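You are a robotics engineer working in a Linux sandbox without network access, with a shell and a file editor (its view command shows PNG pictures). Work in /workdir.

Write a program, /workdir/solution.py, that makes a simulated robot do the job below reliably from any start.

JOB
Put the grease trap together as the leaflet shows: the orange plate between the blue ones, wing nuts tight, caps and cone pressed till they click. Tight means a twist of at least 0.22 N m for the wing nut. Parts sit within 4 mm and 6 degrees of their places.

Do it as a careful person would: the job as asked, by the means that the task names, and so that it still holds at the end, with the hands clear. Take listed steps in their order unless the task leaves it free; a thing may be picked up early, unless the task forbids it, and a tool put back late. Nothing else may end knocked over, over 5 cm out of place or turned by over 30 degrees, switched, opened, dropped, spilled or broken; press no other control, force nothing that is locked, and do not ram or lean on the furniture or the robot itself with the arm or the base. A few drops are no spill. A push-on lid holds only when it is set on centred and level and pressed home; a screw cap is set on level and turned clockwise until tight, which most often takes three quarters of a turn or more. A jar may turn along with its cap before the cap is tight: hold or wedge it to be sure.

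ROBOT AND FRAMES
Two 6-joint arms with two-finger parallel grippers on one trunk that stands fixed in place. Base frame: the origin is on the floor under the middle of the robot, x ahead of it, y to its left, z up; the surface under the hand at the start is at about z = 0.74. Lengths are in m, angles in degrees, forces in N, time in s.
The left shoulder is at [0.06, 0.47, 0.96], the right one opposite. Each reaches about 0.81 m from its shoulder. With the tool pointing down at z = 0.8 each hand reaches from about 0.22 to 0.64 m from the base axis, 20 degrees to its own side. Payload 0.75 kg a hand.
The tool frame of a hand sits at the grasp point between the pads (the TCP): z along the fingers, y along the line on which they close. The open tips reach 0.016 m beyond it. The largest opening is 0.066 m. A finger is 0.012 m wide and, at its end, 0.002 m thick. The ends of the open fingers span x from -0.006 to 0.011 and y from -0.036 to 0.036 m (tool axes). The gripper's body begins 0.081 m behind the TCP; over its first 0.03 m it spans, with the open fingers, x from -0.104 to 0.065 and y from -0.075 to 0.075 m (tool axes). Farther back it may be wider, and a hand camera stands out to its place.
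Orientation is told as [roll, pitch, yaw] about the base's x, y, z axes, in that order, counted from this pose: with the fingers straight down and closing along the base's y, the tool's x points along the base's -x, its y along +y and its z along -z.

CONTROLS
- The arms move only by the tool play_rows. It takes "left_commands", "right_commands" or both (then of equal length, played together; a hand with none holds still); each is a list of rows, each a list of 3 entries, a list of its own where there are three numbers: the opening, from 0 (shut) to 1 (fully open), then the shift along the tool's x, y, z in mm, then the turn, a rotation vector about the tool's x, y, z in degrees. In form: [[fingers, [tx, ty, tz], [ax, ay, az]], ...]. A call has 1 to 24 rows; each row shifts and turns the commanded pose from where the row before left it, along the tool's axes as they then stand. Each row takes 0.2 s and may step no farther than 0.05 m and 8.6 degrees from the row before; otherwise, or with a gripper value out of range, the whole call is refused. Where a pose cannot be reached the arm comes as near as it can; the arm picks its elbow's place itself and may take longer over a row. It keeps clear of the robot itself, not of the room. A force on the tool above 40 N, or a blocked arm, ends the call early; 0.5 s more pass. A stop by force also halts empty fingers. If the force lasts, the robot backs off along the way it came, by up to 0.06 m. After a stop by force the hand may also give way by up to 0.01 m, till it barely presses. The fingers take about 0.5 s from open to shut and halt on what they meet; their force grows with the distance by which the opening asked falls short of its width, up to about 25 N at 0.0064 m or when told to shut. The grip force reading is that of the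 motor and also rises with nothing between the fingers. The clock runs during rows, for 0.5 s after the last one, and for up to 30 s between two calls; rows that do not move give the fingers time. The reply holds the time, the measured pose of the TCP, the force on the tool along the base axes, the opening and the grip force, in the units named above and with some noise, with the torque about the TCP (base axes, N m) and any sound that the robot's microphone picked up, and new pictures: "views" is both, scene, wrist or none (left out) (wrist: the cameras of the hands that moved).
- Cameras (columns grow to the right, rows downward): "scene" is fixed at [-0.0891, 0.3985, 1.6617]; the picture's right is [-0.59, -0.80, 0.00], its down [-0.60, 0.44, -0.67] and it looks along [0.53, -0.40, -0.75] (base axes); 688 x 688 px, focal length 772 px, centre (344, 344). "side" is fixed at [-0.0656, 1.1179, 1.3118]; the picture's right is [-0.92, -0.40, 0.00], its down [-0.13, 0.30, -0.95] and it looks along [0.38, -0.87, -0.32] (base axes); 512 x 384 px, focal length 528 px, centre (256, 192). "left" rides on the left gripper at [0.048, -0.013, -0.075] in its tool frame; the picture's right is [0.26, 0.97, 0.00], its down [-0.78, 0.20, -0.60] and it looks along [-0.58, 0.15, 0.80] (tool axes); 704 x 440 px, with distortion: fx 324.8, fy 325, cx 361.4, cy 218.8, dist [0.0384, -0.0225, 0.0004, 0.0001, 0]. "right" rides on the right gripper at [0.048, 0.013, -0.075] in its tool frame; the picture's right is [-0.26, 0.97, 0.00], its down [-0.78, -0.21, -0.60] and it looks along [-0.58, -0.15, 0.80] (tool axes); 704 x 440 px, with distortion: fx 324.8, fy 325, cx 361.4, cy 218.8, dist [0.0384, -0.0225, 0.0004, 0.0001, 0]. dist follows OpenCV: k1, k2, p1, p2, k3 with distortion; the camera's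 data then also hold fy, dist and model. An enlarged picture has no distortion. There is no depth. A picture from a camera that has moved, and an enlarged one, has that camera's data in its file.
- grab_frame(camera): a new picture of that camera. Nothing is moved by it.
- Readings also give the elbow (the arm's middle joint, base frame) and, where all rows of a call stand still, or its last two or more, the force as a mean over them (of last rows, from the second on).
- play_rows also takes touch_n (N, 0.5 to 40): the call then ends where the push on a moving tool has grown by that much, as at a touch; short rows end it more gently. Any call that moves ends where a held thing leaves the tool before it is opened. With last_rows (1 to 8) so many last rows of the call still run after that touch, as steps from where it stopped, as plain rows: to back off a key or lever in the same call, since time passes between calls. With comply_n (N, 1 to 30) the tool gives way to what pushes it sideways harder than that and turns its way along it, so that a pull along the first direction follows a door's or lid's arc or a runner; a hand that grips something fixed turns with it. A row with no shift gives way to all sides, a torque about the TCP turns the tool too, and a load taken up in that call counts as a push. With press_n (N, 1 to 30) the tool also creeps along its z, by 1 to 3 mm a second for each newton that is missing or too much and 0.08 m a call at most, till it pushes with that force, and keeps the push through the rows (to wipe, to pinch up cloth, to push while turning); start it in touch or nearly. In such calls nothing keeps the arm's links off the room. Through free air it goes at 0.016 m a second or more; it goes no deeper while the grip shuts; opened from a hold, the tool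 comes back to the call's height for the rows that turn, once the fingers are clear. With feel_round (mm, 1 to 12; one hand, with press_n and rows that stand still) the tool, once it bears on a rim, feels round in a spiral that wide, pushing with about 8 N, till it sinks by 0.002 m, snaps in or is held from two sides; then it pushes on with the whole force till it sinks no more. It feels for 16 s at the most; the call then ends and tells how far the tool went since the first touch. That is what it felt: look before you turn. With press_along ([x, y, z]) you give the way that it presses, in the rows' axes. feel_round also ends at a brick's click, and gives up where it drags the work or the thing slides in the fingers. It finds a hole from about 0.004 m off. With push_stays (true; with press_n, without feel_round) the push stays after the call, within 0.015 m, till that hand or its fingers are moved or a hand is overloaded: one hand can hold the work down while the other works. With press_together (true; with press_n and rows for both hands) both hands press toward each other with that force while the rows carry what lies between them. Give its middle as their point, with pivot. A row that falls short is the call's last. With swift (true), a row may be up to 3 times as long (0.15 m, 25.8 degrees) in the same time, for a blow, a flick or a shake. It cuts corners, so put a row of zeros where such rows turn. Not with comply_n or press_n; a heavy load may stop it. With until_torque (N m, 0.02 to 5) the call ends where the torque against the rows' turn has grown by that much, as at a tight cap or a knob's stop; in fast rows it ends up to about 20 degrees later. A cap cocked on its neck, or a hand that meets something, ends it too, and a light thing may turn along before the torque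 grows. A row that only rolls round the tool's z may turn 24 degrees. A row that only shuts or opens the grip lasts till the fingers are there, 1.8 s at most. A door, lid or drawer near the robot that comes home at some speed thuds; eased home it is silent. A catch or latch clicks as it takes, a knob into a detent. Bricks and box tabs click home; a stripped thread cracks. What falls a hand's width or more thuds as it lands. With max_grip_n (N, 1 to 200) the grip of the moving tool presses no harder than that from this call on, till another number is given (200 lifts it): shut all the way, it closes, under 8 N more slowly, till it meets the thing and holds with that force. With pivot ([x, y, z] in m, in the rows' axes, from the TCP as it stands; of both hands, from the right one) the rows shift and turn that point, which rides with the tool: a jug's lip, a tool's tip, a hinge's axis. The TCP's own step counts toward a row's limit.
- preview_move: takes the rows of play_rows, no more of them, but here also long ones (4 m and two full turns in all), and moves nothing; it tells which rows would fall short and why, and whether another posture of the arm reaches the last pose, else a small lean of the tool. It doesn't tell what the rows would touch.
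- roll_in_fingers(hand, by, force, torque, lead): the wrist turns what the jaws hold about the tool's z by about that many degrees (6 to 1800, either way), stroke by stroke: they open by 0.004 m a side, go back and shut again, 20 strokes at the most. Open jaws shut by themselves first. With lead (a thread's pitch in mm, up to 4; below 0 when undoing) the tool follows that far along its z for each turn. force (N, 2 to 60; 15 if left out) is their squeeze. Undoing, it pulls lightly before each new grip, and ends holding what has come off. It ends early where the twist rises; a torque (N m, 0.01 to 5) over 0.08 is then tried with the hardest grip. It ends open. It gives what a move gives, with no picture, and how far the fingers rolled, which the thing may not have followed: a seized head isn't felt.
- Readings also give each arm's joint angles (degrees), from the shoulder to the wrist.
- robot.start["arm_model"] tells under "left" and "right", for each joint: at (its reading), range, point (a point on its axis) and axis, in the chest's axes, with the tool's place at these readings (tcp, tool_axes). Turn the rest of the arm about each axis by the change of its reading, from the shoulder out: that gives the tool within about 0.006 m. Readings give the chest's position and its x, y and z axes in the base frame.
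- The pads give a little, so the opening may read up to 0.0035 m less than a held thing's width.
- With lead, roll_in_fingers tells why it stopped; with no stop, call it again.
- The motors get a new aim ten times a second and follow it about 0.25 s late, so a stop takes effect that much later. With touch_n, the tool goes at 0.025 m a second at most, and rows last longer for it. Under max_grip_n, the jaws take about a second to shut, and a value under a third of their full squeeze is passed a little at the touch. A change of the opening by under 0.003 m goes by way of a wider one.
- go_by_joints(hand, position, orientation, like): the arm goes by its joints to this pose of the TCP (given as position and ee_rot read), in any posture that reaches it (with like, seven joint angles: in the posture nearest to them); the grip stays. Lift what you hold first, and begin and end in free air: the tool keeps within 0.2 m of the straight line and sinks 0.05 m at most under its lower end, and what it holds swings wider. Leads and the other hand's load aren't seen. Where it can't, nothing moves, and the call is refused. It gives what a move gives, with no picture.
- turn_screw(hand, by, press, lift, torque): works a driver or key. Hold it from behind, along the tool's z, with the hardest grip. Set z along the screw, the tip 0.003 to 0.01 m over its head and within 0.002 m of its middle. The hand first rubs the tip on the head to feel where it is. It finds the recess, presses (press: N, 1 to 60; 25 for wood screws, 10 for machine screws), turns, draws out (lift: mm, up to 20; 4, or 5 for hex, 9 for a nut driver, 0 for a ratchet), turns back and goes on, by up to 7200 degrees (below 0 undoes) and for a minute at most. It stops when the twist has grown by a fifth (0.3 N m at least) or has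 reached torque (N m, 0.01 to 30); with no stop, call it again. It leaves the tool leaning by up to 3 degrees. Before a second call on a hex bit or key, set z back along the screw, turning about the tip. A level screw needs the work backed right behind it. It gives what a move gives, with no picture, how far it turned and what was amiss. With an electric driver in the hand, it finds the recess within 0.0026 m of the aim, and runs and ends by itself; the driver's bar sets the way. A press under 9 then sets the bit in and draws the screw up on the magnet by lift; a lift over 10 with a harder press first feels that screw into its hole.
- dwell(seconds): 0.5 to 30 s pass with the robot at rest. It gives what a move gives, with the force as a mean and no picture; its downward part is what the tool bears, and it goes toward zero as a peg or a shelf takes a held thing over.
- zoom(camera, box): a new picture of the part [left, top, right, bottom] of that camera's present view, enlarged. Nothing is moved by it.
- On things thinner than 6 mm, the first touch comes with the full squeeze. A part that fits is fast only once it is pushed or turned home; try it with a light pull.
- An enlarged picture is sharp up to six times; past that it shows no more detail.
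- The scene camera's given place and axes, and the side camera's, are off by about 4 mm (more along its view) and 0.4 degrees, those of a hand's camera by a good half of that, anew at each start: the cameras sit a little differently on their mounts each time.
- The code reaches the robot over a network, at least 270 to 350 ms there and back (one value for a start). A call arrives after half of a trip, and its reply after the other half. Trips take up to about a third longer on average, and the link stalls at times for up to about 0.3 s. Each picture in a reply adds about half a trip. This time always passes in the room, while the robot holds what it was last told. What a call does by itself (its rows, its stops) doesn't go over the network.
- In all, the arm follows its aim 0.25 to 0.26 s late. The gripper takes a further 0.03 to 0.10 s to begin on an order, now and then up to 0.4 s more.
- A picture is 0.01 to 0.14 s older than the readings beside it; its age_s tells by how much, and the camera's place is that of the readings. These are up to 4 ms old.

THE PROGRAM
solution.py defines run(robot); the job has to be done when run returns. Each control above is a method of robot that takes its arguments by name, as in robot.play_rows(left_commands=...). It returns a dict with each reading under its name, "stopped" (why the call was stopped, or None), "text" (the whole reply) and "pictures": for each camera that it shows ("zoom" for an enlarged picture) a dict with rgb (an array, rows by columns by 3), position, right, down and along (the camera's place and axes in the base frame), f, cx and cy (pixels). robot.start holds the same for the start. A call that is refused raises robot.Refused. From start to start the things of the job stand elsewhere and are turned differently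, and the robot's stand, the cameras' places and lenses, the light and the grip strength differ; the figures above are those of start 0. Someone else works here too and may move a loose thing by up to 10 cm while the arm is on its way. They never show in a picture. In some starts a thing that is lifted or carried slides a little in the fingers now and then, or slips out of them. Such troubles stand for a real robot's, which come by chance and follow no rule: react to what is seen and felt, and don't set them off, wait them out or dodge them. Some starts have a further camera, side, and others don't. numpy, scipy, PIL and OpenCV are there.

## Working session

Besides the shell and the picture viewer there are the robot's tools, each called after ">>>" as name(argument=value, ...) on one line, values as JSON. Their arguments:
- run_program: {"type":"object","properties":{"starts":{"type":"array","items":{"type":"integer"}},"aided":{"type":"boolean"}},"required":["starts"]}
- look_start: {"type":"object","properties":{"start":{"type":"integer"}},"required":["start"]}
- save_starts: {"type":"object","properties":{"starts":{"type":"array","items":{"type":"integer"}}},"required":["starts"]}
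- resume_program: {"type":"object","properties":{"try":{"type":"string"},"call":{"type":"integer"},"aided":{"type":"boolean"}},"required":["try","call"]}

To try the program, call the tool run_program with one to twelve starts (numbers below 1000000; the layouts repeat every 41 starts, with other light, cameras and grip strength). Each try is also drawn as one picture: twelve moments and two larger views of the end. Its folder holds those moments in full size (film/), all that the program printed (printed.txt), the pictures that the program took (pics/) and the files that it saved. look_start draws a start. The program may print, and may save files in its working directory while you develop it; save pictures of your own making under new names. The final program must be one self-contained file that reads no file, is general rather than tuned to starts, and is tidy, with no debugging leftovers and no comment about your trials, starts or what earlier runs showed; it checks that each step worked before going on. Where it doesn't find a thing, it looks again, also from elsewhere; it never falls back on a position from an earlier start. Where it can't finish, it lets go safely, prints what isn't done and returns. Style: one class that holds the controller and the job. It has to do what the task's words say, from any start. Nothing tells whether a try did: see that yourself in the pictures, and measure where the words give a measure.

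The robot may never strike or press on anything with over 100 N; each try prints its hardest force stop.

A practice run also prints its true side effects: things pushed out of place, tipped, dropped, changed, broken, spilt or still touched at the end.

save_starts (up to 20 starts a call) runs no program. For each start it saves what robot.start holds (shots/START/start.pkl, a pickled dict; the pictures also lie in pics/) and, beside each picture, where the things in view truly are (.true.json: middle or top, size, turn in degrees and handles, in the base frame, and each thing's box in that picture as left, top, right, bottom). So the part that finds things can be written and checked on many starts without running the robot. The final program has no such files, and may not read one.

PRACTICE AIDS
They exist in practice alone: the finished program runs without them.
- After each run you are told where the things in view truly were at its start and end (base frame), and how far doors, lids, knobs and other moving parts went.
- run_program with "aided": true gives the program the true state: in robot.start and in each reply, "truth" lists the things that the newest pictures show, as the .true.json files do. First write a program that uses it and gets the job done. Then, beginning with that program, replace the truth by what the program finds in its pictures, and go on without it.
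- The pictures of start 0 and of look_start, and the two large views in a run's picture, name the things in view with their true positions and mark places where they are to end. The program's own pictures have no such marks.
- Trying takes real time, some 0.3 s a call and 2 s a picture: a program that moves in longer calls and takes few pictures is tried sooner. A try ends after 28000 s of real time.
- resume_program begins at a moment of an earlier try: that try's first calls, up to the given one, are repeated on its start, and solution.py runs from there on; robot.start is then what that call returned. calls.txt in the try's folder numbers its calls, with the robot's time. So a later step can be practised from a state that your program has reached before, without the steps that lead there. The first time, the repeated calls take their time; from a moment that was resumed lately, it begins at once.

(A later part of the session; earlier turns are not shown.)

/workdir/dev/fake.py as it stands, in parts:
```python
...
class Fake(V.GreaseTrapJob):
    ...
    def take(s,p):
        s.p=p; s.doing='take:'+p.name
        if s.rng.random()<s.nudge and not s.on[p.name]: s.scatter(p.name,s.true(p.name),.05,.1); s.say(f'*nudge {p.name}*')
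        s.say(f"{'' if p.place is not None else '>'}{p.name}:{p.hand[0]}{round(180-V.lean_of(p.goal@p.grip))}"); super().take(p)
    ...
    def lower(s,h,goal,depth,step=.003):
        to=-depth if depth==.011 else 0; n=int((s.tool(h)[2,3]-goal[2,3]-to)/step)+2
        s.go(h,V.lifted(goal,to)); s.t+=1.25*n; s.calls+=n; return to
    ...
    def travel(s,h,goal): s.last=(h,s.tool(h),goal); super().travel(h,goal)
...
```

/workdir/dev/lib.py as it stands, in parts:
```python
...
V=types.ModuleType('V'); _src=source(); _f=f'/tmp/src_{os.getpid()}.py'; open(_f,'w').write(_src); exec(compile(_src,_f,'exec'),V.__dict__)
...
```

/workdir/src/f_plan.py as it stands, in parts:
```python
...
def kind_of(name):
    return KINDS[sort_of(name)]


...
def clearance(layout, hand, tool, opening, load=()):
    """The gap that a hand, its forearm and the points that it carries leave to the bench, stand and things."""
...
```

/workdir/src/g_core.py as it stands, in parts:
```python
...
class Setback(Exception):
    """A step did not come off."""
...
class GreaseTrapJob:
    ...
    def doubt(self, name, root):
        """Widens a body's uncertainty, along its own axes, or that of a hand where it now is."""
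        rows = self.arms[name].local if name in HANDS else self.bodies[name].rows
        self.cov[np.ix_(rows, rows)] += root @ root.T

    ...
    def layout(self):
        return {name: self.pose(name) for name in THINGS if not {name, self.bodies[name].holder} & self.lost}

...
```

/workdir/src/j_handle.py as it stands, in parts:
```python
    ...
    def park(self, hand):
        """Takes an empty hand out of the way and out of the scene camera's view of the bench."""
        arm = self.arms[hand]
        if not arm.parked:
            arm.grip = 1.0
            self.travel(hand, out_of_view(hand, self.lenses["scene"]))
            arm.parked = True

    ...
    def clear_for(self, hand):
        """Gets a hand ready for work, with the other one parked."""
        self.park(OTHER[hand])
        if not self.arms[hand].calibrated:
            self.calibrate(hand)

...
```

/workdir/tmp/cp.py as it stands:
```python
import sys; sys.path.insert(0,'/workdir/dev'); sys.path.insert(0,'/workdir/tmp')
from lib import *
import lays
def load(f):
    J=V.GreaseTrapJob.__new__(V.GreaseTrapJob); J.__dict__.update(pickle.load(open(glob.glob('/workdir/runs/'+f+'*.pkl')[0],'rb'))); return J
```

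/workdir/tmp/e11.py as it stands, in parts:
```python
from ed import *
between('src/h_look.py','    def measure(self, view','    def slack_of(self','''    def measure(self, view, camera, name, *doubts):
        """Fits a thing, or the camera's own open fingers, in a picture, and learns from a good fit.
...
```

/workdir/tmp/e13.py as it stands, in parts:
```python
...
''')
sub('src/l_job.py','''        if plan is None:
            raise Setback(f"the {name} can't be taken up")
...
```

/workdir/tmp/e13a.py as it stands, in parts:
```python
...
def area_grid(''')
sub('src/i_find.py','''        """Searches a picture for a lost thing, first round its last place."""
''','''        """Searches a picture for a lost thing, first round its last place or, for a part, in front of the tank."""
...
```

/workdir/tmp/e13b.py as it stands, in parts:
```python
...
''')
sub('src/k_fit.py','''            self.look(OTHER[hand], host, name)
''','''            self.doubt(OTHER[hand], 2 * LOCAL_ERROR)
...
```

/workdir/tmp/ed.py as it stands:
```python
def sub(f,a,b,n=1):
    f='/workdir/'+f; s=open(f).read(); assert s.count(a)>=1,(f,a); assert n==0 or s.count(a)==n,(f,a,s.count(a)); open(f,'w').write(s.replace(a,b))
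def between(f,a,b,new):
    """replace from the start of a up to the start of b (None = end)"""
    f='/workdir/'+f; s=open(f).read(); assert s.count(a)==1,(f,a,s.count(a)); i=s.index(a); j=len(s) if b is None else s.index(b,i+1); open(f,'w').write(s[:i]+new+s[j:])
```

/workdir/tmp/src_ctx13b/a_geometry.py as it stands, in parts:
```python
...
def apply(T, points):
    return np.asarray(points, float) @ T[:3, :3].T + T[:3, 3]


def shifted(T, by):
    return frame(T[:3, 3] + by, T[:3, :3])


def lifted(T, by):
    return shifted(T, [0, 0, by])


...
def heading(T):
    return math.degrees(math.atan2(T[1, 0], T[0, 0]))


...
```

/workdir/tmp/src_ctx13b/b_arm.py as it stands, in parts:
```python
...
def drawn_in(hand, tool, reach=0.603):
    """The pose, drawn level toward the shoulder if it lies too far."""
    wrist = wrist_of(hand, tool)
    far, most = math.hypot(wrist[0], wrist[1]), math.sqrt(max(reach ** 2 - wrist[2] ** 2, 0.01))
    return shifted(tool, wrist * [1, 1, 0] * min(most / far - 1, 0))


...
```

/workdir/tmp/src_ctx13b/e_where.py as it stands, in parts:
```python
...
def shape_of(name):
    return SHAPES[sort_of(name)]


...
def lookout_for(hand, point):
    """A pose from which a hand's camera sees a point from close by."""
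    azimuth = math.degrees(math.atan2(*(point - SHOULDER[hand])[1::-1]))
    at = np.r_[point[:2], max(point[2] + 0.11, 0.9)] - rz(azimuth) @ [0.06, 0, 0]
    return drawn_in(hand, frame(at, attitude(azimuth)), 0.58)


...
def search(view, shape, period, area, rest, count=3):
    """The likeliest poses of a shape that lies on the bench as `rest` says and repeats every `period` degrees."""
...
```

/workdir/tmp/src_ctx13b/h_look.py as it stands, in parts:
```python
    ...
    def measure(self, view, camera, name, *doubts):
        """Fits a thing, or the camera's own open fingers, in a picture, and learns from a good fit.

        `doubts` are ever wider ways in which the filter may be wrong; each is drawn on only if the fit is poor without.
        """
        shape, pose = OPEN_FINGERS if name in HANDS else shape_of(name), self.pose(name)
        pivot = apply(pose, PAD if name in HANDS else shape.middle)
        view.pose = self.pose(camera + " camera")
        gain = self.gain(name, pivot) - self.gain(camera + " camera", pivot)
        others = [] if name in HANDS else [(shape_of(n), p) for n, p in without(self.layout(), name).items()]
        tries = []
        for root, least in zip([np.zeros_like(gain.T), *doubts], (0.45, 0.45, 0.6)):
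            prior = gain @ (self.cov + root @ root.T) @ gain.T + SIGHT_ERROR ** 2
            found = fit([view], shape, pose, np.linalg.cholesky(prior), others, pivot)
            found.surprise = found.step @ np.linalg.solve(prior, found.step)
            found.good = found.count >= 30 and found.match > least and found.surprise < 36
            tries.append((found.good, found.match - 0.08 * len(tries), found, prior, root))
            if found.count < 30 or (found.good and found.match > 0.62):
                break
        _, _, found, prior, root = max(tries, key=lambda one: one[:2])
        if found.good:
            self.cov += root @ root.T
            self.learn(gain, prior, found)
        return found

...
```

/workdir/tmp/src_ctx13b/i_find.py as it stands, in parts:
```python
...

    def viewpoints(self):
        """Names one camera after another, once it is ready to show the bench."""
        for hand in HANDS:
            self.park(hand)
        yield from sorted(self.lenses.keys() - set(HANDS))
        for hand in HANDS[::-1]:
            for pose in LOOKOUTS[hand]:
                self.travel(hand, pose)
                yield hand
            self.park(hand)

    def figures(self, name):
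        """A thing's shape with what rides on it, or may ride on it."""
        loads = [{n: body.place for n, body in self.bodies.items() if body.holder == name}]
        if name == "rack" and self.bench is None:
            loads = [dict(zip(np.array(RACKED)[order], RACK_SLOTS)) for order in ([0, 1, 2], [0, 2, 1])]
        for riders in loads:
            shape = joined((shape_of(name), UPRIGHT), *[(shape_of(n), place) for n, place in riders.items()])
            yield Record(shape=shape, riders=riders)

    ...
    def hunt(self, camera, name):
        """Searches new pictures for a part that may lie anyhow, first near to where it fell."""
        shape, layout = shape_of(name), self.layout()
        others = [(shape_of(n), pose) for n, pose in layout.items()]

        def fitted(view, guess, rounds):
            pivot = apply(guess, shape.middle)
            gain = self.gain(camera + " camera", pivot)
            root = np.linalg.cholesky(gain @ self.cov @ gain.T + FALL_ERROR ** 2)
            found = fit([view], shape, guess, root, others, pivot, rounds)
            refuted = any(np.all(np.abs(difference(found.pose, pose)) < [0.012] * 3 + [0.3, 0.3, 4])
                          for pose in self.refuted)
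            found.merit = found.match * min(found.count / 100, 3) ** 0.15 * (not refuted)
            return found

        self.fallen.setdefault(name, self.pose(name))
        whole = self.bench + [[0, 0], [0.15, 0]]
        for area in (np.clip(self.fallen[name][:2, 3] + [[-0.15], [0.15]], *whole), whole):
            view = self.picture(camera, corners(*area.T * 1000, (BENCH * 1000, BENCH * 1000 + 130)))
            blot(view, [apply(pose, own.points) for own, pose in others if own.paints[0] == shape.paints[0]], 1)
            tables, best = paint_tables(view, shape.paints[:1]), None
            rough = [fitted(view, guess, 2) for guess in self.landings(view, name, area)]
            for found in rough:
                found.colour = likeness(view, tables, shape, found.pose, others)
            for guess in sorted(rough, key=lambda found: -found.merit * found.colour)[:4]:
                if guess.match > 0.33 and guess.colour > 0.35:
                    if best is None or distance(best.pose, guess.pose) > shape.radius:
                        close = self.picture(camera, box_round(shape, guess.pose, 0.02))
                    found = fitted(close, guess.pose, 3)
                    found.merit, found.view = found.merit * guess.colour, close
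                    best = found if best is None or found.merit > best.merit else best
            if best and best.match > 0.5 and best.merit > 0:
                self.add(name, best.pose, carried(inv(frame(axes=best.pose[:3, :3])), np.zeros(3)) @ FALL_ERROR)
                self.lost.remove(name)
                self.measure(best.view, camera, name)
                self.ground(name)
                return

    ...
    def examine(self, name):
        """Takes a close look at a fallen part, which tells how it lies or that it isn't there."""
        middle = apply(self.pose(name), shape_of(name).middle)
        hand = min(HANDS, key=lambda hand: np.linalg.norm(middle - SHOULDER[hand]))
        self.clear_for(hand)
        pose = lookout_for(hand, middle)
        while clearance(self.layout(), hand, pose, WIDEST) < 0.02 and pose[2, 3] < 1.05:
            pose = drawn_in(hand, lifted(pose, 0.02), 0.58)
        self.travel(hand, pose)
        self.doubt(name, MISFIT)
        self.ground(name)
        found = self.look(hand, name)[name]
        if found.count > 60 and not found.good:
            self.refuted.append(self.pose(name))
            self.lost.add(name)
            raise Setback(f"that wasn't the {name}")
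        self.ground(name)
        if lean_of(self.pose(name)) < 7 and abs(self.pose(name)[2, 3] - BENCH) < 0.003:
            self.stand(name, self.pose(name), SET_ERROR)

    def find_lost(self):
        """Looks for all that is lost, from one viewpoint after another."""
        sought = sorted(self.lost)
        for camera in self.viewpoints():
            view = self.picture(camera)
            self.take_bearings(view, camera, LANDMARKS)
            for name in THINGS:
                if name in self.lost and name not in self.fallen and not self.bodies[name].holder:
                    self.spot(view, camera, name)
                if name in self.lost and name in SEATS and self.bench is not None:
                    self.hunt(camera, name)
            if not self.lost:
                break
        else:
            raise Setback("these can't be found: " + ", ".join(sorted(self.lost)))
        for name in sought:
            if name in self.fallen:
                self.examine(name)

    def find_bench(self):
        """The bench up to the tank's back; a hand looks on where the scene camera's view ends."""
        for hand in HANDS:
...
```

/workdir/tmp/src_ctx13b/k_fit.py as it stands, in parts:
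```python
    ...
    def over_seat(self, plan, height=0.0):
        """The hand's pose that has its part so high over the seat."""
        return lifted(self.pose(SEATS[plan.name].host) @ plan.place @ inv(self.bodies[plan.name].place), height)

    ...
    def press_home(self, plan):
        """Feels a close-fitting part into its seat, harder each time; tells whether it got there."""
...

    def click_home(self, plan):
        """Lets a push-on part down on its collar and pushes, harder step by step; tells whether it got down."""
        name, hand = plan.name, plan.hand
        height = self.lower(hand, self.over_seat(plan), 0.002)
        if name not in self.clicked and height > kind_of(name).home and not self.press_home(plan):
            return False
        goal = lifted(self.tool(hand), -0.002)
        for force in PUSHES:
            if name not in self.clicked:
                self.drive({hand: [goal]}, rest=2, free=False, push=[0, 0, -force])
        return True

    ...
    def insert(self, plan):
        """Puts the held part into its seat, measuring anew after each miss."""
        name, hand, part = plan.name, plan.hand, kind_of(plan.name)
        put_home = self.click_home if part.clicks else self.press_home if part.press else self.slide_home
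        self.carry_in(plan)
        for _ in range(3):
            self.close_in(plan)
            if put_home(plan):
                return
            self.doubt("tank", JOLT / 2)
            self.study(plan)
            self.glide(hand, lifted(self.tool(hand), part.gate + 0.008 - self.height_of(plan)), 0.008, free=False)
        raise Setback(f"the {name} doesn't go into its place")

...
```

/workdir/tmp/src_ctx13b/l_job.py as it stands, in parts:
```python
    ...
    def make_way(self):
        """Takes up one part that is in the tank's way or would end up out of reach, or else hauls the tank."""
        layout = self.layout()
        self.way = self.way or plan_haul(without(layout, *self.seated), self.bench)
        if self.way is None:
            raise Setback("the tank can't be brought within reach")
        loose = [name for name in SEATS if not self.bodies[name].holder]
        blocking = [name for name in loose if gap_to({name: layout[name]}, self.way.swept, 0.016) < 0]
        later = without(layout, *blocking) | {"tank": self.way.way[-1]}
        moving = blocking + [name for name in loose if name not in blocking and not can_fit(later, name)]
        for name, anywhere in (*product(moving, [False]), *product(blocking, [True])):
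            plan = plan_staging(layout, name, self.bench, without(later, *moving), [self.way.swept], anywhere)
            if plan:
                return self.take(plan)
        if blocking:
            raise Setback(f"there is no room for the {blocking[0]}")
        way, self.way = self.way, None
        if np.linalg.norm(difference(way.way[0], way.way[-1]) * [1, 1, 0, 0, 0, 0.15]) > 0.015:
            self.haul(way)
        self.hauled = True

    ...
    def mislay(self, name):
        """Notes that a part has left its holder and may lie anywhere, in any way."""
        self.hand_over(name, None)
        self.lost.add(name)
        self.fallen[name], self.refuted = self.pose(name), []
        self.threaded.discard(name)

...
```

```bash
cd /workdir; cat > tmp/t52.py <<'E'
import sys; sys.path.insert(0,'/workdir/tmp')
from cp import *
np.set_printoptions(precision=1,suppress=True,linewidth=200)
def views(r):
    f=open(f'/workdir/runs/{r}/views.pkl','rb')
    while True:
        try: yield pickle.load(f)
        except EOFError: return
for r in sys.argv[1:]:
    print(r); done=0
    for v in views(r):
        L=v['layout']
        if 'pipe' not in L or 'tank' not in L: continue
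        o=V.inv(L['tank']@V.SEATS['pipe'].places[0])@L['pipe']
        if np.linalg.norm(o[:2,3])<.02:
            cam=V.inv(L['tank']@V.SEATS['pipe'].places[0])@v['pose']
            print('  ',v['name'],'bottom',o[:3,3]*1000,'top',V.apply(o,np.array([0,0,.085]))[:2]*1000,'tilt',np.degrees(o[:2,2]),'cam',cam[:3,3]*1000 if 'scene' not in v['name'] else '',{k:round(m,2) for k,m in v['fits'].items() if m}, 'tank',L['tank'][:2,3]*1000,round(V.heading(L['tank']),1))
            done+=o[2,3]<.004
            if done>=4: break
E
OMP_NUM_THREADS=1 python tmp/t52.py 045_start91 045_start93 043_start81 043_start77 | cut -c1-220
```

```text
045_start91
   v069_left.jpg bottom [ -2.8  -5.9 117.1] top [-2.5 -4.5] tilt [0.2 0.9] cam [-80.9 -19.2 250.4] {'lid': 0.93, 'tank': 0.82, 'pipe': 0.68} tank [377.7  20.9] -90.2
   v070_scene.jpg bottom [ 1.4 -0.1 32.7] top [ 1.  -0.2] tilt [-0.2 -0.1] cam  {'tank': 0.71} tank [377.5  20.2] -90.2
   v071_left.jpg bottom [ 1.5  1.  30.9] top [0.7 0.9] tilt [-0.5 -0. ] cam [-78.3 -14.3 162.9] {'tank': 0.78, 'pipe': 0.72} tank [377.5  20.2] -90.2
   v072_left.jpg bottom [11.   6.5 23.7] top [6.8 4.6] tilt [-2.8 -1.3] cam [-74.3 -12.5 151.2] {'pipe': 0.69, 'tank': 0.73} tank [377.5  20.2] -90.2
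   v073_scene.jpg bottom [10.6  6.4 23.7] top [6.5 4.5] tilt [-2.8 -1.3] cam  {'tank': 0.71} tank [377.4  19.8] -90.1
   v074_left.jpg bottom [ 9.9  6.2 24.4] top [6.3 4.6] tilt [-2.5 -1.1] cam [-74.8 -12.2 152. ] {'tank': 0.71, 'pipe': 0.69} tank [377.4  19.7] -90.1
   v075_scene.jpg bottom [ 0.6 -1.4 32.3] top [ 0.5 -1.4] tilt [-0.1  0. ] cam  {'tank': 0.72} tank [377.5  19.7] -90.1
   v076_left.jpg bottom [ 1.5 -0.3 31.9] top [ 1.6 -0. ] tilt [0.1 0.2] cam [-77.5 -16.5 163.1] {'tank': 0.72, 'pipe': 0.64} tank [377.5  19.8] -90.1
   v077_left.jpg bottom [ 6.2  6.1 20.6] top [2.8 4.6] tilt [-2.3 -1. ] cam [-78.2 -12.5 148. ] {'pipe': 0.76, 'tank': 0.74} tank [377.5  19.8] -90.1
   v078_scene.jpg bottom [ 6.1  6.  20.6] top [2.8 4.5] tilt [-2.3 -1. ] cam  {'tank': 0.73} tank [377.5  19.7] -90.1
   v079_left.jpg bottom [ 6.   6.3 20.7] top [2.8 4.7] tilt [-2.2 -1.1] cam [-78.2 -12.4 148.2] {'tank': 0.71, 'pipe': 0.76} tank [377.5  19.8] -90.1
   v080_scene.jpg bottom [ 0.2  1.2 30.9] top [-0.2  1.3] tilt [-0.2  0.1] cam  {'tank': 0.71} tank [377.5  19.7] -90.1
   v081_left.jpg bottom [ 0.2  2.7 31. ] top [0.  2.5] tilt [-0.1 -0.1] cam [-79.  -15.4 161.5] {'tank': 0.74, 'pipe': 0.69} tank [377.5  19.8] -90.1
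   v082_left.jpg bottom [ 7.2  5.5 20.4] top [4.2 3. ] tilt [-2.  -1.7] cam [-76.7 -14.6 147.7] {'pipe': 0.76, 'tank': 0.69} tank [377.5  19.7] -90.1
   v083_scene.jpg bottom [ 7.1  5.5 20.4] top [4.1 3.1] tilt [-2.  -1.7] cam  {'tank': 0.71} tank [377.5  19.7] -90.1
   v084_left.jpg bottom [ 7.5  5.6 20.6] top [4.6 3.1] tilt [-2.  -1.7] cam [-76.2 -14.7 148. ] {'tank': 0.69, 'pipe': 0.76} tank [377.5  19.8] -90.1
   v085_left.jpg bottom [ -3.8   4.1 122.7] top [-3.5  2.5] tilt [ 0.2 -1.1] cam [-82.4 -15.1 253.1] {'lid': 0.89, 'tank': 0.84, 'pipe': 0.67} tank [377.6  19.4] -90.1
   v086_scene.jpg bottom [-0.3  0.2 29.5] top [0.2 0.2] tilt [ 0.3 -0. ] cam  {'tank': 0.71} tank [377.6  19.5] -90.1
   v087_left.jpg bottom [ 0.5  1.9 28. ] top [0.2 1.6] tilt [-0.2 -0.2] cam [-78.8 -15.6 158.3] {'tank': 0.67, 'pipe': 0.7} tank [377.5  19.5] -90.1
   v088_left.jpg bottom [ 8.7  6.9 20.1] top [4.4 4.1] tilt [-2.9 -1.9] cam [-77.3 -13.3 145.3] {'pipe': 0.73, 'tank': 0.7} tank [377.5  19.5] -90.1
   v089_scene.jpg bottom [ 8.8  6.9 20.1] top [4.5 4.1] tilt [-2.9 -1.9] cam  {'tank': 0.72} tank [377.6  19.6] -90.1
   v090_left.jpg bottom [ 8.1  7.  20.3] top [4.2 4.2] tilt [-2.6 -1.9] cam [-77.6 -13.2 145.6] {'tank': 0.74, 'pipe': 0.73} tank [377.6  19.5] -90.1
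   v091_scene.jpg bottom [-1.1  0.8 32.6] top [-1.1  0.5] tilt [ 0.  -0.2] cam  {'tank': 0.7} tank [377.5  19.6] -90.1
   v092_left.jpg bottom [-0.6  2.  32.6] top [0.1 1.4] tilt [ 0.5 -0.4] cam [-78.7 -17.8 162.8] {'tank': 0.72, 'pipe': 0.65} tank [377.6  19.6] -90.1
   v093_left.jpg bottom [ 9.   7.6 20.1] top [5.  4.8] tilt [-2.7 -1.9] cam [-76.8 -14.4 144.6] {'pipe': 0.68, 'tank': 0.76} tank [377.6  19.6] -90.1
   v094_scene.jpg bottom [ 8.9  7.5 20.1] top [5.  4.7] tilt [-2.7 -1.9] cam  {'tank': 0.71} tank [377.6  19.6] -90.1
   v095_left.jpg bottom [ 8.9  7.8 19.9] top [5.1 4.9] tilt [-2.5 -1.9] cam [-76.8 -14.3 144.3] {'tank': 0.77, 'pipe': 0.7} tank [377.5  19.7] -90.1
   v096_scene.jpg bottom [-0.2  0.8 28.1] top [-0.3  0.5] tilt [-0.  -0.2] cam  {'tank': 0.71} tank [377.5  19.6] -90.1
   v097_left.jpg bottom [-0.4  2.1 28.5] top [0.1 1.5] tilt [ 0.3 -0.4] cam [-79.7 -17.6 157.3] {'tank': 0.77, 'pipe': 0.68} tank [377.6  19.6] -90.1
   v098_left.jpg bottom [4.7 1.1 0.3] top [4.6 1.8] tilt [-0.1  0.5] cam [-75.8 -15.3 128.8] {'pipe': 0.96, 'tank': 0.77} tank [377.7  22.6] -90.4
   v099_left.jpg bottom [-0.9 -0.7 -0.7] top [ 0.4 -0.6] tilt [0.9 0.1] cam [-79.9 -15.3 173.3] {'tank': 0.72, 'lid': 0.77, 'pipe': 0.87} tank [378.5  19.3] -90.5
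   v100_right.jpg bottom [-0.9 -0.7 -0.7] top [ 0.4 -0.6] tilt [0.9 0.1] cam [120.    8.6 134.8] {'lid': 0.86, 'cap': 0.82, 'vent': 0.9} tank [378.6  19.2] -90.5
   v101_right.jpg bottom [-0.9 -0.7 -0.7] top [ 0.4 -0.6] tilt [0.9 0.1] cam [119.6  11.6 124.5] {'lid': 0.88, 'cap': 0.89} tank [378.6  19.2] -90.5
045_start93
   v140_right.jpg bottom [ 7.4  1.9 -0.7] top [ 11. -16.] tilt [  2.4 -12.1] cam [ 47.8 -77.5 313.7] {'pipe': 0.48} tank [374.2  21.7] -89.3
   v141_right.jpg bottom [ 7.4  1.9 -0.7] top [ 11. -16.] tilt [  2.4 -12.1] cam [ 83.9 -82.3 221.3] {'tank': 0.62, 'rack': 0.74, 'pipe': 0.26} tank [374.2  21.7] -89.3
   v260_left.jpg bottom [ -2.   -1.6 115.1] top [-1.7 -2.2] tilt [ 0.3 -0.4] cam [  2.6   9.4 295.2] {'tank': 0.78, 'pipe': 0.8} tank [374.3  19.7] -89.3
   v261_scene.jpg bottom [ 2.   0.4 29.6] top [2.4 1.2] tilt [0.3 0.6] cam  {'tank': 0.59, 'pipe': 0.87} tank [374.3  19.7] -89.3
   v262_left.jpg bottom [ 2.9  1.8 29.7] top [3.4 2. ] tilt [0.4 0.1] cam [  8.2  14.3 209.9] {'tank': 0.88, 'pipe': 0.69} tank [374.3  19.7] -89.3
   v263_left.jpg bottom [13.4 10.  20.8] top [8.2 6.6] tilt [-3.5 -2.3] cam [  6.2  15.  201.2] {'pipe': 0.83, 'tank': 0.89} tank [374.3  19.7] -89.3
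   v264_scene.jpg bottom [12.2 10.5 20.9] top [7.3 7.1] tilt [-3.3 -2.3] cam  {'tank': 0.59, 'pipe': 0.93} tank [373.7  18.9] -89.3
   v265_left.jpg bottom [13.5 10.3 21. ] top [8.3 7. ] tilt [-3.5 -2.2] cam [  5.9  15.5 201.3] {'tank': 0.88, 'pipe': 0.84} tank [374.   19.3] -89.3
   v266_scene.jpg bottom [-0.4  1.3 31. ] top [-0.1  1.4] tilt [0.2 0.1] cam  {'tank': 0.6, 'pipe': 0.85} tank [374.   19.3] -89.3
   v267_left.jpg bottom [ 1.1  2.6 31.8] top [1.2 2.1] tilt [ 0.1 -0.3] cam [  4.5  13.8 212. ] {'tank': 0.88, 'pipe': 0.66} tank [374.1  19.3] -89.3
   v268_left.jpg bottom [ 8.2  2.  -0.7] top [5.6 0.8] tilt [-1.8 -0.8] cam [  5.6  11.7 179.7] {'pipe': 0.63, 'tank': 0.87} tank [374.1  19.3] -89.3
   v269_left.jpg bottom [-0.1  0.5 -1.1] top [0.6 0.1] tilt [ 0.5 -0.3] cam [  4.6  12.3 225.3] {'tank': 0.7, 'pipe': 0.65} tank [374.3  19.2] -89.3
043_start81
   v067_left.jpg bottom [ -1.6  -2.1 115.5] top [-1.2 -0.8] tilt [0.3 0.9] cam [-81.  -12.  250.3] {'lid': 0.85, 'tank': 0.84, 'pipe': 0.64} tank [391.6  20.9] -90.6
   v068_scene.jpg bottom [-1.3 -0.3 30.9] top [-1.  -0.6] tilt [ 0.2 -0.2] cam  {'tank': 0.83} tank [391.7  20.2] -90.5
   v069_left.jpg bottom [-3.2  0.1 28.5] top [-2.6 -0.2] tilt [ 0.4 -0.3] cam [-82.2 -12.6 163.1] {'tank': 0.74, 'pipe': 0.72} tank [391.7  20.2] -90.5
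   v070_left.jpg bottom [ 7.8  6.3 20.2] top [3.9 3.9] tilt [-2.6 -1.7] cam [-78.4 -10.7 149.3] {'pipe': 0.7, 'tank': 0.69} tank [391.7  20.2] -90.5
   v071_scene.jpg bottom [ 7.8  6.3 20.2] top [3.9 3.9] tilt [-2.6 -1.7] cam  {'tank': 0.84} tank [391.7  20.1] -90.5
   v072_left.jpg bottom [ 7.5  6.5 20.1] top [3.8 3.9] tilt [-2.5 -1.7] cam [-78.5 -10.6 149.1] {'tank': 0.71, 'pipe': 0.71} tank [391.7  20.1] -90.5
   v073_scene.jpg bottom [ 1.5  0.2 29.5] top [ 0.8 -0. ] tilt [-0.4 -0.2] cam  {'tank': 0.83} tank [391.7  20.1] -90.4
   v074_left.jpg bottom [-0.7  1.  28.4] top [-0.8  0.7] tilt [-0.1 -0.2] cam [-81.5 -11.  161.1] {'tank': 0.72, 'pipe': 0.69} tank [391.7  20.1] -90.4
   v075_left.jpg bottom [ 0.8  0.2 -0.1] top [2.4 1.5] tilt [1.  0.9] cam [-77.4  -9.5 134.3] {'pipe': 0.92, 'tank': 0.69} tank [391.7  20.1] -90.4
   v076_left.jpg bottom [-1.  -1.4 -0.4] top [ 0.8 -1. ] tilt [1.2 0.2] cam [-78.2 -11.4 177.9] {'tank': 0.74, 'pipe': 0.78} tank [392.8  20.2] -91.0
   v077_right.jpg bottom [-1.  -1.4 -0.4] top [ 0.8 -1. ] tilt [1.2 0.2] cam [420.5   5.8 133.6] {'lid': 0.9, 'cap': 0.85, 'nut out': 0.8} tank [392.6  20.4] -91.0
   v078_right.jpg bottom [-1.  -1.4 -0.4] top [ 0.8 -1. ] tilt [1.2 0.2] cam [416.4   4.7 118.8] {'lid': 0.91, 'cap': 0.89} tank [392.6  20.4] -91.0
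043_start77
   v063_left.jpg bottom [ -3.   -3.1 117.4] top [-2.1 -2.7] tilt [0.6 0.3] cam [-81.  -10.5 253.4] {'lid': 0.89, 'tank': 0.89, 'pipe': 0.68} tank [372.8  18.8] -90.0
   v064_scene.jpg bottom [ 0.6  0.4 31.2] top [0.8 0.4] tilt [ 0.1 -0. ] cam  {'tank': 0.79} tank [373.2  19.3] -90.1
   v065_left.jpg bottom [-1.4 -1.2 30.6] top [-0.6 -1.1] tilt [0.5 0.1] cam [-79.4 -10.2 166.3] {'tank': 0.65, 'pipe': 0.66} tank [373.2  19.3] -90.1
   v066_left.jpg bottom [ 9.6  4.1 20. ] top [6.1 2.1] tilt [-2.4 -1.4] cam [-75.6  -9.5 150.1] {'pipe': 0.66, 'tank': 0.68} tank [373.2  19.3] -90.1
   v067_scene.jpg bottom [ 9.6  4.1 20. ] top [6.1 2.1] tilt [-2.4 -1.4] cam  {'tank': 0.79} tank [373.2  19.5] -90.1
   v068_left.jpg bottom [ 9.2  3.8 20.3] top [6.1 1.9] tilt [-2.1 -1.3] cam [-75.5  -9.8 150.4] {'tank': 0.67, 'pipe': 0.67} tank [373.2  19.5] -90.1
   v069_scene.jpg bottom [ 1.3 -0.1 33. ] top [ 0.6 -0.9] tilt [-0.4 -0.5] cam  {'tank': 0.79} tank [373.2  19.5] -90.1
   v070_left.jpg bottom [-0.6 -2.  33.7] top [-0.6 -2.9] tilt [-0.  -0.6] cam [-80.7 -13.2 166.7] {'tank': 0.68, 'pipe': 0.65} tank [373.2  19.5] -90.1
   v071_left.jpg bottom [1.5 0.9 0.2] top [0.9 0.3] tilt [-0.4 -0.4] cam [-79.3 -11.5 132.6] {'pipe': 0.92, 'tank': 0.78} tank [374.5  20.2] -90.9
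   v072_left.jpg bottom [-1.1 -0.8 -0.8] top [ 0.8 -0.6] tilt [1.2 0.1] cam [-80.2 -10.3 176.1] {'tank': 0.66, 'pipe': 0.79} tank [373.4  20.8] -90.3
   v073_right.jpg bottom [-1.1 -0.8 -0.7] top [ 0.7 -0.6] tilt [1.2 0.1] cam [105.8  53.5 138.7] {'lid': 0.81, 'tank': 0.67, 'cap': 0.81} tank [374.   19.1] -90.5
   v074_right.jpg bottom [-1.1 -0.8 -0.7] top [ 0.7 -0.7] tilt [1.2 0.1] cam [102.7  52.3 127.6] {'lid': 0.81, 'tank': 0.65, 'cap': 0.83} tank [374.4  18.7] -90.5
```

```bash
cd /workdir; rm -rf tmp/src_ctx14; cp -r src tmp/src_ctx14; cat tmp/ed.py; grep -n "def lower\|def press\|def insert\|press_home\|def look\|def examine" -A6 dev/fake.py | head -60
```

```text
def sub(f,a,b,n=1):
    f='/workdir/'+f; s=open(f).read(); assert s.count(a)>=1,(f,a); assert n==0 or s.count(a)==n,(f,a,s.count(a)); open(f,'w').write(s.replace(a,b))
def between(f,a,b,new):
    """replace from the start of a up to the start of b (None = end)"""
    f='/workdir/'+f; s=open(f).read(); assert s.count(a)==1,(f,a,s.count(a)); i=s.index(a); j=len(s) if b is None else s.index(b,i+1); open(f,'w').write(s[:i]+new+s[j:])
95:    def lower(s,h,goal,depth,step=.003):
96-        to=-depth if depth==.011 else 0; n=int((s.tool(h)[2,3]-goal[2,3]-to)/step)+2
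97-        s.go(h,V.lifted(goal,to)); s.t+=1.25*n; s.calls+=n; return to
98:    def press(s,h,f): s.go(h,s.over_seat(s.plan,.008*(s.plan.name in V.NUTS))); s.t+=14
99-    def stroke(s,n,h):
100-        s.doing='turn:'+n; s.arms[h].grip=V.NUT_OPENING/V.WIDEST; s.settle(h,s.nut_grip(n,h)); s.t+=9; s.calls+=3; s.turns[n]=s.turns.get(n,0)+1
101-        s.put(n,V.lifted(s.true(n),-.0005)@V.frame(axes=V.rz(-170)),'tank'); s.measure(None,h,n); s.go(h,V.lifted(s.tool(h),.032)); return s.turns[n]>=12
102-    def advance(s):
103-        try: super().advance()
104-        except V.Setback as e:
```

```bash
cd /workdir/tmp; cat > e60.py <<'E'
from ed import *
between('src/i_find.py','    def viewpoints(self):','    def figures(self','''    def peer_at(self, point):
        """Takes the nearer hand to where its camera sees a point from close by, and names that hand."""
        hand = min(HANDS, key=lambda hand: np.linalg.norm(point - SHOULDER[hand]))
        self.clear_for(hand)
        pose = lookout_for(hand, point)
        while clearance(self.layout(), hand, pose, WIDEST) < 0.02 and pose[2, 3] < 1.05:
            pose = drawn_in(hand, lifted(pose, 0.02), 0.58)
        self.travel(hand, pose)
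        return hand

    def viewpoints(self):
        """Names one camera after another, once it is ready to show the bench; the hands begin where a part was lost."""
        for hand in HANDS:
            self.park(hand)
        yield from sorted(self.lenses.keys() - set(HANDS))
        first = "right"
        for name in sorted(self.fallen):
            if name in self.lost and not self.lost & set(LANDMARKS):
                first = self.peer_at(np.r_[self.fallen[name][:2, 3], BENCH + 0.1])
                yield first
        for hand in (first, OTHER[first]):
            for pose in LOOKOUTS[hand]:
                self.travel(hand, pose)
                yield hand
            self.park(hand)

''')
between('src/i_find.py','        middle = apply(self.pose(name), shape_of(name).middle)\n        hand = min','        self.doubt(name, MISFIT)','''        hand = self.peer_at(apply(self.pose(name), shape_of(name).middle))
''')
sub('src/i_find.py','''        for area in (np.clip(self.fallen[name][:2, 3] + [[-0.15], [0.15]], *whole), whole):''',
'''        for area, least in (np.clip(self.fallen[name][:2, 3] + [[-0.15], [0.15]], *whole), 0.5), (whole, 0.58):''')
sub('src/i_find.py','best.match > 0.5 and best.merit','best.match > least and best.merit')
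sub('src/i_find.py','''anyhow, first near to where it fell."""''','''anyhow, first near to where it fell, then more warily all over."""''')
sub('src/h_look.py','''            if found.count < 30 or (found.good''','''            if found.count < (100 if name in LANDMARKS else 30) or (found.good''')
sub('src/l_job.py','''        if blocking:
            raise Setback(f"there is no room for the {blocking[0]}")
''','''        if blocking:
            self.reconsider(blocking)
            raise Setback(f"there is no room for the {blocking[0]}")
''')
sub('src/l_job.py','''            if name in self.fallen:
                self.mislay(name)
            raise Setback(f"the {name} can't be taken up")
        self.take(plan)
''','''            self.reconsider([name])
            raise Setback(f"the {name} can't be taken up")
        self.take(plan)

    def reconsider(self, names):
        """Has those of the parts that have fallen looked for anew, as they may lie otherwise than it seemed."""
        for name in self.fallen.keys() & names:
            self.mislay(name)
''')
sub('src/k_fit.py','''    def click_home(self, plan):''','''    def plug_home(self, plan):
        """Lets the pipe into its socket before it presses; it aims a little short, as a leaning hand skids ahead."""
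        mouth = self.over_seat(plan, kind_of(plan.name).gate)
        self.lower(plan.hand, shifted(mouth, -0.003 * mouth[:3, 2] * [1, 1, 0]), 0.006, 0.002)
        return self.press_home(plan)

    def click_home(self, plan):''')
sub('src/k_fit.py','''        put_home = self.click_home if part.clicks else self.press_home if part.press else self.slide_home
''','''        put_home = (self.click_home if part.clicks else self.press_home if name in NUTS
                    else self.plug_home if part.press else self.slide_home)
''')
E
python e60.py; cd ..; diff -r tmp/src_ctx14 src | grep -c .; awk 'length>120{print FILENAME": "FNR}' src/*.py; grep -n "def shifted" -A4 src/a_geometry.py; cat dev/lib.py | head -30; (OMP_NUM_THREADS=1 P=2 timeout 560 python dev/fake.py 1 0 0 2>&1 | tail -50)
```

```text
79
src/i_find.py: 94
34:def shifted(T, by):
35-    return frame(T[:3, 3] + by, T[:3, :3])
36-
37-
38-def lifted(T, by):
import sys,glob,types,pickle,json,time,os
import numpy as np, cv2
sys.path.insert(0,'/workdir/dev')
np.set_printoptions(precision=2,suppress=True,linewidth=170)
def source():
    parts=[open(f).read().strip('\n') for f in sorted(glob.glob('/workdir/src/*.py'))]
    return ''.join(('\n\n' if p[0]==' ' else '\n\n\n')+p for p in parts).lstrip('\n')+'\n'
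V=types.ModuleType('V'); _src=source(); _f=f'/tmp/src_{os.getpid()}.py'; open(_f,'w').write(_src); exec(compile(_src,_f,'exec'),V.__dict__)
NAMES={'grease trap tank':'tank','trap lid':'lid','scrap basket':'basket','baffle plate':'baffle','weir plate':'weir','standpipe':'pipe','pipe cap':'cap','vent cap':'vent','inlet cone':'cone','wing nut':'nut','slotted drying block':'rack'}
def truth(things):
    out=[(NAMES[t['name']],V.frame([*t['centre'][:2],t['foot_top_z'][0]],V.rz(t['yaw']))) for t in things if t['name'] in NAMES and NAMES[t['name']]!='rack']
    out=[(n,T) for k,(n,T) in enumerate(out) if not any(m==n and np.linalg.norm(U[:3,3]-T[:3,3])<.01 for m,U in out[:k])]
    b=[T for n,T in out if n=='baffle']
    if len(b)==2: out.append(('rack',V.shifted(b[0],[0,0,-.008])))
    return out
def draw(view,shape,T,others=(),im=None,col=(0,255,255),scale=1):
    if im is None: im=cv2.resize(view.rgb[:,:,::-1],None,fx=scale,fy=scale,interpolation=cv2.INTER_CUBIC)
    c=V.contour(view,shape,T,others,count=900)
    for p in c.pixel:
        x,y=np.rint((p+.5)*scale-.5).astype(int); im[y,x]=col
        if x+1<im.shape[1]: im[y,x+1]=col
    return im
def montage(ims,cols,out='/workdir/tmp/m.png',W=2000):
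    h=max(i.shape[0] for i in ims); w=max(i.shape[1] for i in ims); rows=(len(ims)+cols-1)//cols
    M=np.zeros((rows*h,cols*w,3),np.uint8)
    for k,i in enumerate(ims):
        r,c=divmod(k,cols); M[r*h:r*h+i.shape[0],c*w:c*w+i.shape[1]]=i
    if M.shape[1]>W: s=W/M.shape[1]; M=cv2.resize(M,None,fx=s,fy=s,interpolation=cv2.INTER_AREA)
    cv2.imwrite(out,M)
def views(run):
1/1 ok t1317 c608 p112 cpu15 >basket:l0 >pipe:r10 >cap:r10 >nut in:l20 >cone:r0 HAUL[0.38 0.02]@278
0/1 ok t1338 c624 p116 cpu17 >basket:l0 >pipe:r28 >cap:r10 >nut in:l0 >nut out:r20 >cone:r0 HAUL[0.38 0.02]@319
2/1 ok t1342 c626 p116 cpu17 >basket:l10 >pipe:l49 >cap:r20 >nut in:l20 >nut out:r20 >cone:r0 HAUL[0.39 0.02]@312
3/1 ok t1311 c606 p112 cpu17 >pipe:r35 >cap:r20 >nut in:l20 >nut out:r10 >cone:r0 HAUL[0.38 0.02]@267
4/1 ok t1391 c650 p120 cpu17 >basket:l0 >pipe:r35 >cap:r10 >nut in:l0 >nut out:r20 >cone:r0 >vent:r0 HAUL[0.38 0.02]@359
5/1 ok t1326 c625 p116 cpu16 >basket:l0 >pipe:r10 >cap:r20 >nut in:l0 >cone:r0 >nut out:r0 HAUL[0.38 0.02]@308
6/1 ok t1292 c605 p112 cpu15 >basket:l0 >cap:r20 >nut in:l20 >cone:r0 >nut out:r10 HAUL[0.43 0.02]@267
7/1 ok t1302 c607 p112 cpu16 >basket:l0 >cap:r10 >nut in:l20 >cone:r0 >nut out:r0 HAUL[0.38 0.02]@272
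8/1 ok t1341 c626 p116 cpu17 >basket:l28 >pipe:r49 >cap:r28 >nut in:l39 >nut out:r10 >cone:r0 HAUL[ 0.43 -0.01]@327
9/1 ok t1287 c603 p112 cpu20 >basket:l0 >cap:r28 >nut in:l10 >nut out:r0 >cone:r0 HAUL[0.39 0.02]@278
10/1 ok t1290 c605 p112 cpu14 >cap:r20 >nut in:l0 >nut out:r39 >cone:r0 >vent:r0 HAUL[0.39 0.02]@264
11/1 ok t1286 c604 p112 cpu23 >basket:l0 >cap:r10 >nut in:l10 >cone:r10 >nut out:r0 HAUL[0.38 0.02]@281
12/1 ok t1344 c615 p112 cpu14 >basket:l0 >pipe:r0 >cap:r10 >nut in:l35 >cone:r0 HAUL[0.39 0.02]@291
14/1 ok t1385 c649 p120 cpu18 >basket:l0 >pipe:r10 >cap:r20 >nut in:l28 >cone:r0 >vent:r10 >nut out:r0 HAUL[0.38 0.02]@361
13/1 ok t1252 c597 p112 cpu19 >basket:l0 >pipe:r0 >cap:r0 >nut in:r0 >nut in:l0 HAUL[0.36 0.02]@246
15/1 ok t1302 c605 p112 cpu15 >basket:l0 >cap:r28 >nut in:l10 >nut out:r20 >cone:r0 HAUL[0.38 0.02]@287
16/1 ok t1307 c607 p112 cpu15 >basket:l0 >pipe:r10 >cap:r10 >nut in:l39 >cone:r10 HAUL[0.39 0.02]@279
17/1 ok t1374 c634 p116 cpu19 >basket:l0 >pipe:r20 >cap:r28 >nut in:l20 >nut out:r0 >cone:r0 HAUL[0.39 0.02]@326
18/1 ok t1291 c591 p108 cpu24 >basket:l0 >cap:r28 >nut in:l20 >cone:r0 HAUL[0.38 0.02]@244
19/1 ok t1301 c619 p116 cpu17 >basket:l10 >cap:r0 >nut in:r10 >nut in:l20 >nut out:r20 >cone:r0 HAUL[0.43 0.02]@293
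20/1 ok t1389 c646 p120 cpu17 >basket:l0 >pipe:r49 >cap:r20 >nut in:l10 >nut out:r39 >cone:r0 >vent:r0 HAUL[0.39 0.02]@370
21/1 ok t1264 c601 p112 cpu18 >basket:l0 >cap:r20 >nut in:l10 >nut out:r0 >cone:r0 HAUL[0.39 0.02]@260
22/1 ok t1250 c586 p108 cpu17 >cap:r10 >nut in:l0 >nut out:r0 >cone:r0 HAUL[0.38 0.02]@229
23/1 ok t1308 c617 p116 cpu16 >pipe:r35 >cap:r10 >nut in:l0 >nut out:r0 >cone:r0 >vent:r0 HAUL[0.38 0.02]@289
24/1 ok t1294 c606 p112 cpu21 >basket:l10 >pipe:l0 >cap:r10 >nut in:l39 >cone:r0 HAUL[0.39 0.02]@273
25/1 ok t1393 c634 p116 cpu17 >pipe:r49 >cap:r20 >nut in:l10 >nut out:r0 >cone:r0 >vent:r0 HAUL[0.38 0.02]@333
26/1 ok t1387 c635 p116 cpu17 >basket:l0 >pipe:r20 >cap:r10 >nut in:l39 >nut out:r28 >cone:r0 HAUL[0.39 0.01]@341
27/1 ok t1267 c603 p112 cpu18 >basket:l0 >cap:r20 >nut in:l10 >nut out:r0 >cone:r0 HAUL[0.38 0.02]@257
28/1 ok t1314 c619 p116 cpu19 >basket:l0 >pipe:r10 >cap:r20 >nut in:l28 >nut out:r0 >cone:r0 HAUL[0.38 0.02]@300
29/1 ok t1266 c600 p112 cpu20 >basket:l0 >cap:r20 >nut in:l10 >nut out:r0 >cone:r0 HAUL[0.39 0.02]@257
30/1 ok t1317 c612 p112 cpu19 >basket:l0 >cap:r0 >nut in:l0 >cone:r0 >nut out:r0 HAUL[0.38 0.02]@289
31/1 ok t1358 c616 p112 cpu20 >basket:l0 >cap:r10 >nut in:l10 >nut out:r0 >cone:r0 HAUL[0.38 0.02]@301
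32/1 ok t1316 c624 p116 cpu13 >basket:l0 >pipe:r10 >cap:r10 >nut in:l10 >nut out:r10 >cone:r0 HAUL[0.39 0.02]@300
33/1 ok t1324 c623 p116 cpu15 >basket:l0 >pipe:r10 >cap:r20 >nut in:l10 >nut out:r28 >cone:r0 HAUL[0.39 0.02]@305
34/1 ok t1344 c614 p112 cpu14 >basket:l0 >pipe:r10 >cap:r20 >nut in:l39 >cone:r0 HAUL[0.39 0.02]@291
35/1 ok t1285 c603 p112 cpu13 >basket:l0 >cap:r0 >nut in:l28 >lid:r0 >nut out:r0 HAUL[0.43 0.02]@258
36/1 ok t1284 c596 p108 cpu18 >cap:r35 >nut in:l0 >nut out:r0 >cone:r10 HAUL[0.39 0.02]@238
37/1 ok t1339 c623 p116 cpu14 >basket:l0 >pipe:r42 >cap:r20 >nut in:l20 >nut out:r0 >cone:r0 HAUL[0.39 0.02]@309
38/1 ok t1345 c625 p116 cpu13 >basket:l0 >pipe:r28 >cap:r20 >nut in:l20 >nut out:r0 >cone:r0 HAUL[0.39 0.02]@311
39/1 ok t1310 c608 p112 cpu13 >cap:r0 >nut in:l0 >nut out:r0 >cone:r0 >vent:r0 HAUL[0.38 0.02]@270
40/1 ok t1247 c599 p112 cpu14 >cap:r20 >nut in:l0 >nut out:r0 >cone:r0 >vent:r0 HAUL[0.39 0.02]@250
ok 41.0 of 41 mean time 1316.6207317073172
```

```bash
cd /workdir; diff -r tmp/src_ctx14 src; awk 'length>120{print FILENAME": "FNR": "$0}' src/*.py; ls runs | tail -3; cat dev/sol_main.py; cmp dev/sol_main.py solution.py
```

```text
diff -r tmp/src_ctx14/h_look.py src/h_look.py
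57c57
<             if found.count < 30 or (found.good and found.match > 0.62):
---
>             if found.count < (100 if name in LANDMARKS else 30) or (found.good and found.match > 0.62):
diff -r tmp/src_ctx14/i_find.py src/i_find.py
2a3,12
>     def peer_at(self, point):
>         """Takes the nearer hand to where its camera sees a point from close by, and names that hand."""
>         hand = min(HANDS, key=lambda hand: np.linalg.norm(point - SHOULDER[hand]))
>         self.clear_for(hand)
>         pose = lookout_for(hand, point)
>         while clearance(self.layout(), hand, pose, WIDEST) < 0.02 and pose[2, 3] < 1.05:
>             pose = drawn_in(hand, lifted(pose, 0.02), 0.58)
>         self.travel(hand, pose)
>         return hand
> 
4c14
<         """Names one camera after another, once it is ready to show the bench."""
---
>         """Names one camera after another, once it is ready to show the bench; the hands begin where a part was lost."""
8c18,23
<         for hand in HANDS[::-1]:
---
>         first = "right"
>         for name in sorted(self.fallen):
>             if name in self.lost and not self.lost & set(LANDMARKS):
>                 first = self.peer_at(np.r_[self.fallen[name][:2, 3], BENCH + 0.1])
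>                 yield first
>         for hand in (first, OTHER[first]):
79c94
<         """Searches new pictures for a part that may lie anyhow, first near to where it fell."""
---
>         """Searches new pictures for a part that may lie anyhow, first near to where it fell, then more warily all over."""
95c110
<         for area in (np.clip(self.fallen[name][:2, 3] + [[-0.15], [0.15]], *whole), whole):
---
>         for area, least in (np.clip(self.fallen[name][:2, 3] + [[-0.15], [0.15]], *whole), 0.5), (whole, 0.58):
109c124
<             if best and best.match > 0.5 and best.merit > 0:
---
>             if best and best.match > least and best.merit > 0:
129,135c144
<         middle = apply(self.pose(name), shape_of(name).middle)
<         hand = min(HANDS, key=lambda hand: np.linalg.norm(middle - SHOULDER[hand]))
<         self.clear_for(hand)
<         pose = lookout_for(hand, middle)
<         while clearance(self.layout(), hand, pose, WIDEST) < 0.02 and pose[2, 3] < 1.05:
<             pose = drawn_in(hand, lifted(pose, 0.02), 0.58)
<         self.travel(hand, pose)
---
>         hand = self.peer_at(apply(self.pose(name), shape_of(name).middle))
diff -r tmp/src_ctx14/k_fit.py src/k_fit.py
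61a62,67
>     def plug_home(self, plan):
>         """Lets the pipe into its socket before it presses; it aims a little short, as a leaning hand skids ahead."""
>         mouth = self.over_seat(plan, kind_of(plan.name).gate)
>         self.lower(plan.hand, shifted(mouth, -0.003 * mouth[:3, 2] * [1, 1, 0]), 0.006, 0.002)
>         return self.press_home(plan)
> 
91c97,98
<         put_home = self.click_home if part.clicks else self.press_home if part.press else self.slide_home
---
>         put_home = (self.click_home if part.clicks else self.press_home if name in NUTS
>                     else self.plug_home if part.press else self.slide_home)
diff -r tmp/src_ctx14/l_job.py src/l_job.py
17a18
>             self.reconsider(blocking)
29,30c30
<             if name in self.fallen:
<                 self.mislay(name)
---
>             self.reconsider([name])
32a33,37
> 
>     def reconsider(self, names):
>         """Has those of the parts that have fallen looked for anew, as they may lie otherwise than it seemed."""
>         for name in self.fallen.keys() & names:
>             self.mislay(name)
src/i_find.py: 94:         """Searches new pictures for a part that may lie anyhow, first near to where it fell, then more warily all over."""
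045_start91
045_start92
045_start93
import sys; sys.path.insert(0,'/workdir/dev')
from devjob import *
def run(robot):
    J=Dev(robot)
    try: J.run()
    finally: J.flush()
```

```bash
cd /workdir/tmp; python - <<'E'
from ed import *
sub('src/i_find.py','''anyhow, first near to where it fell, then more warily all over."""''','''anyhow: near to where it fell, then warily all over."""''')
E
cd ..; python dev/build.py; awk 'length>120{print FILENAME": "FNR}' solution.py; wc -l solution.py; python -m pyflakes solution.py 2>&1 | head; python - <<'E'
import ast,re
s=open('/workdir/solution.py').read(); t=ast.parse(s)
print([n.name for n in t.body if isinstance(n,ast.ClassDef)])
print([l for l in s.splitlines() if re.search(r'open\(|pickle|truth|print\(|import ',l)])
names=[n.name for n in ast.walk(t) if isinstance(n,ast.FunctionDef)]+[x.id for n in t.body if isinstance(n,ast.Assign) for tg in n.targets for x in ast.walk(tg) if isinstance(x,ast.Name)]
print('unused',[n for n in names if len(re.findall(r'\b'+n+r'\b',s))<2])
print([l.strip() for l in s.splitlines() if '#' in l and '----' not in l])
E
cp solution.py tmp/solution_v2.py; OMP_NUM_THREADS=1 P=2 timeout 150 python dev/fake.py 3 0.15 0.12 9 11 24 29 2>&1 | cut -c1-330 | tail
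```

```text
2463 solution.py
python3.13: No module named pyflakes
['Setback', 'Bump', 'GreaseTrapJob']
['import math', 'import re', 'from functools import lru_cache', 'from itertools import islice, product', 'from types import SimpleNamespace as Record', 'import cv2', 'import numpy as np', 'from scipy.linalg import block_diag', 'from scipy.spatial import ConvexHull, cKDTree', 'from scipy.spatial.transform import Rotation', '                print("Setback:", setback)', '                print("Setback:", setback)', '        print("Not done: " + ", ".join(undone) if undone else "The grease trap is put together.")']
unused ['__init__']
[]
9/3 FAIL t608 c288 p48 cpu18 >basket:l0 >cap:r28 >nut in:l10 >nut out:r0 >cone:r0 HAUL[0.39 0.02]@278 basket:l0 baffle in:l10 baffle out:l28 weir:l20 *drop weir 1* [the held thing left the tool] [the weir can't be taken up] [the weir can't be taken up] [the weir can't be taken up]
11/3 ok t1449 c656 p120 cpu29 >basket:l0 >cap:r10 >nut in:l10 >cone:r10 >nut out:r0 HAUL[0.38 0.02]@281 *drop weir 1* [the held thing left the tool] >weir:l2 *nudge pipe* [not where it was: pipe] *nudge nut in* [not where it was: nut in]
24/3 FAIL t682 c306 p51 cpu20 >basket:l10 >pipe:l0 *nudge cap* >cap:r10 [not where it was: cap] *nudge cap* >cap:r10 [not where it was: cap] >cap:r0 >nut in:l39 >cone:r0 HAUL[0.39 0.02]@333 basket:l0 baffle in:l10 baffle out:l28 weir:l20 *drop weir 1* [the held thing left the tool] [the weir can't be taken up] [the weir can't be
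29/3 FAIL t473 c196 p34 cpu18 >basket:l0 >cap:r20 >nut in:l10 >nut out:r0 *nudge cone* >cone:r0 [not where it was: cone] HAUL[0.39 0.02]@254 basket:l0 baffle in:l20 *drop baffle in 1* [the held thing left the tool] [the baffle in can't be taken up] [the baffle in can't be taken up] [the baffle in can't be taken up]
ok 1.0 of 4 mean time 1448.7500000000005
```

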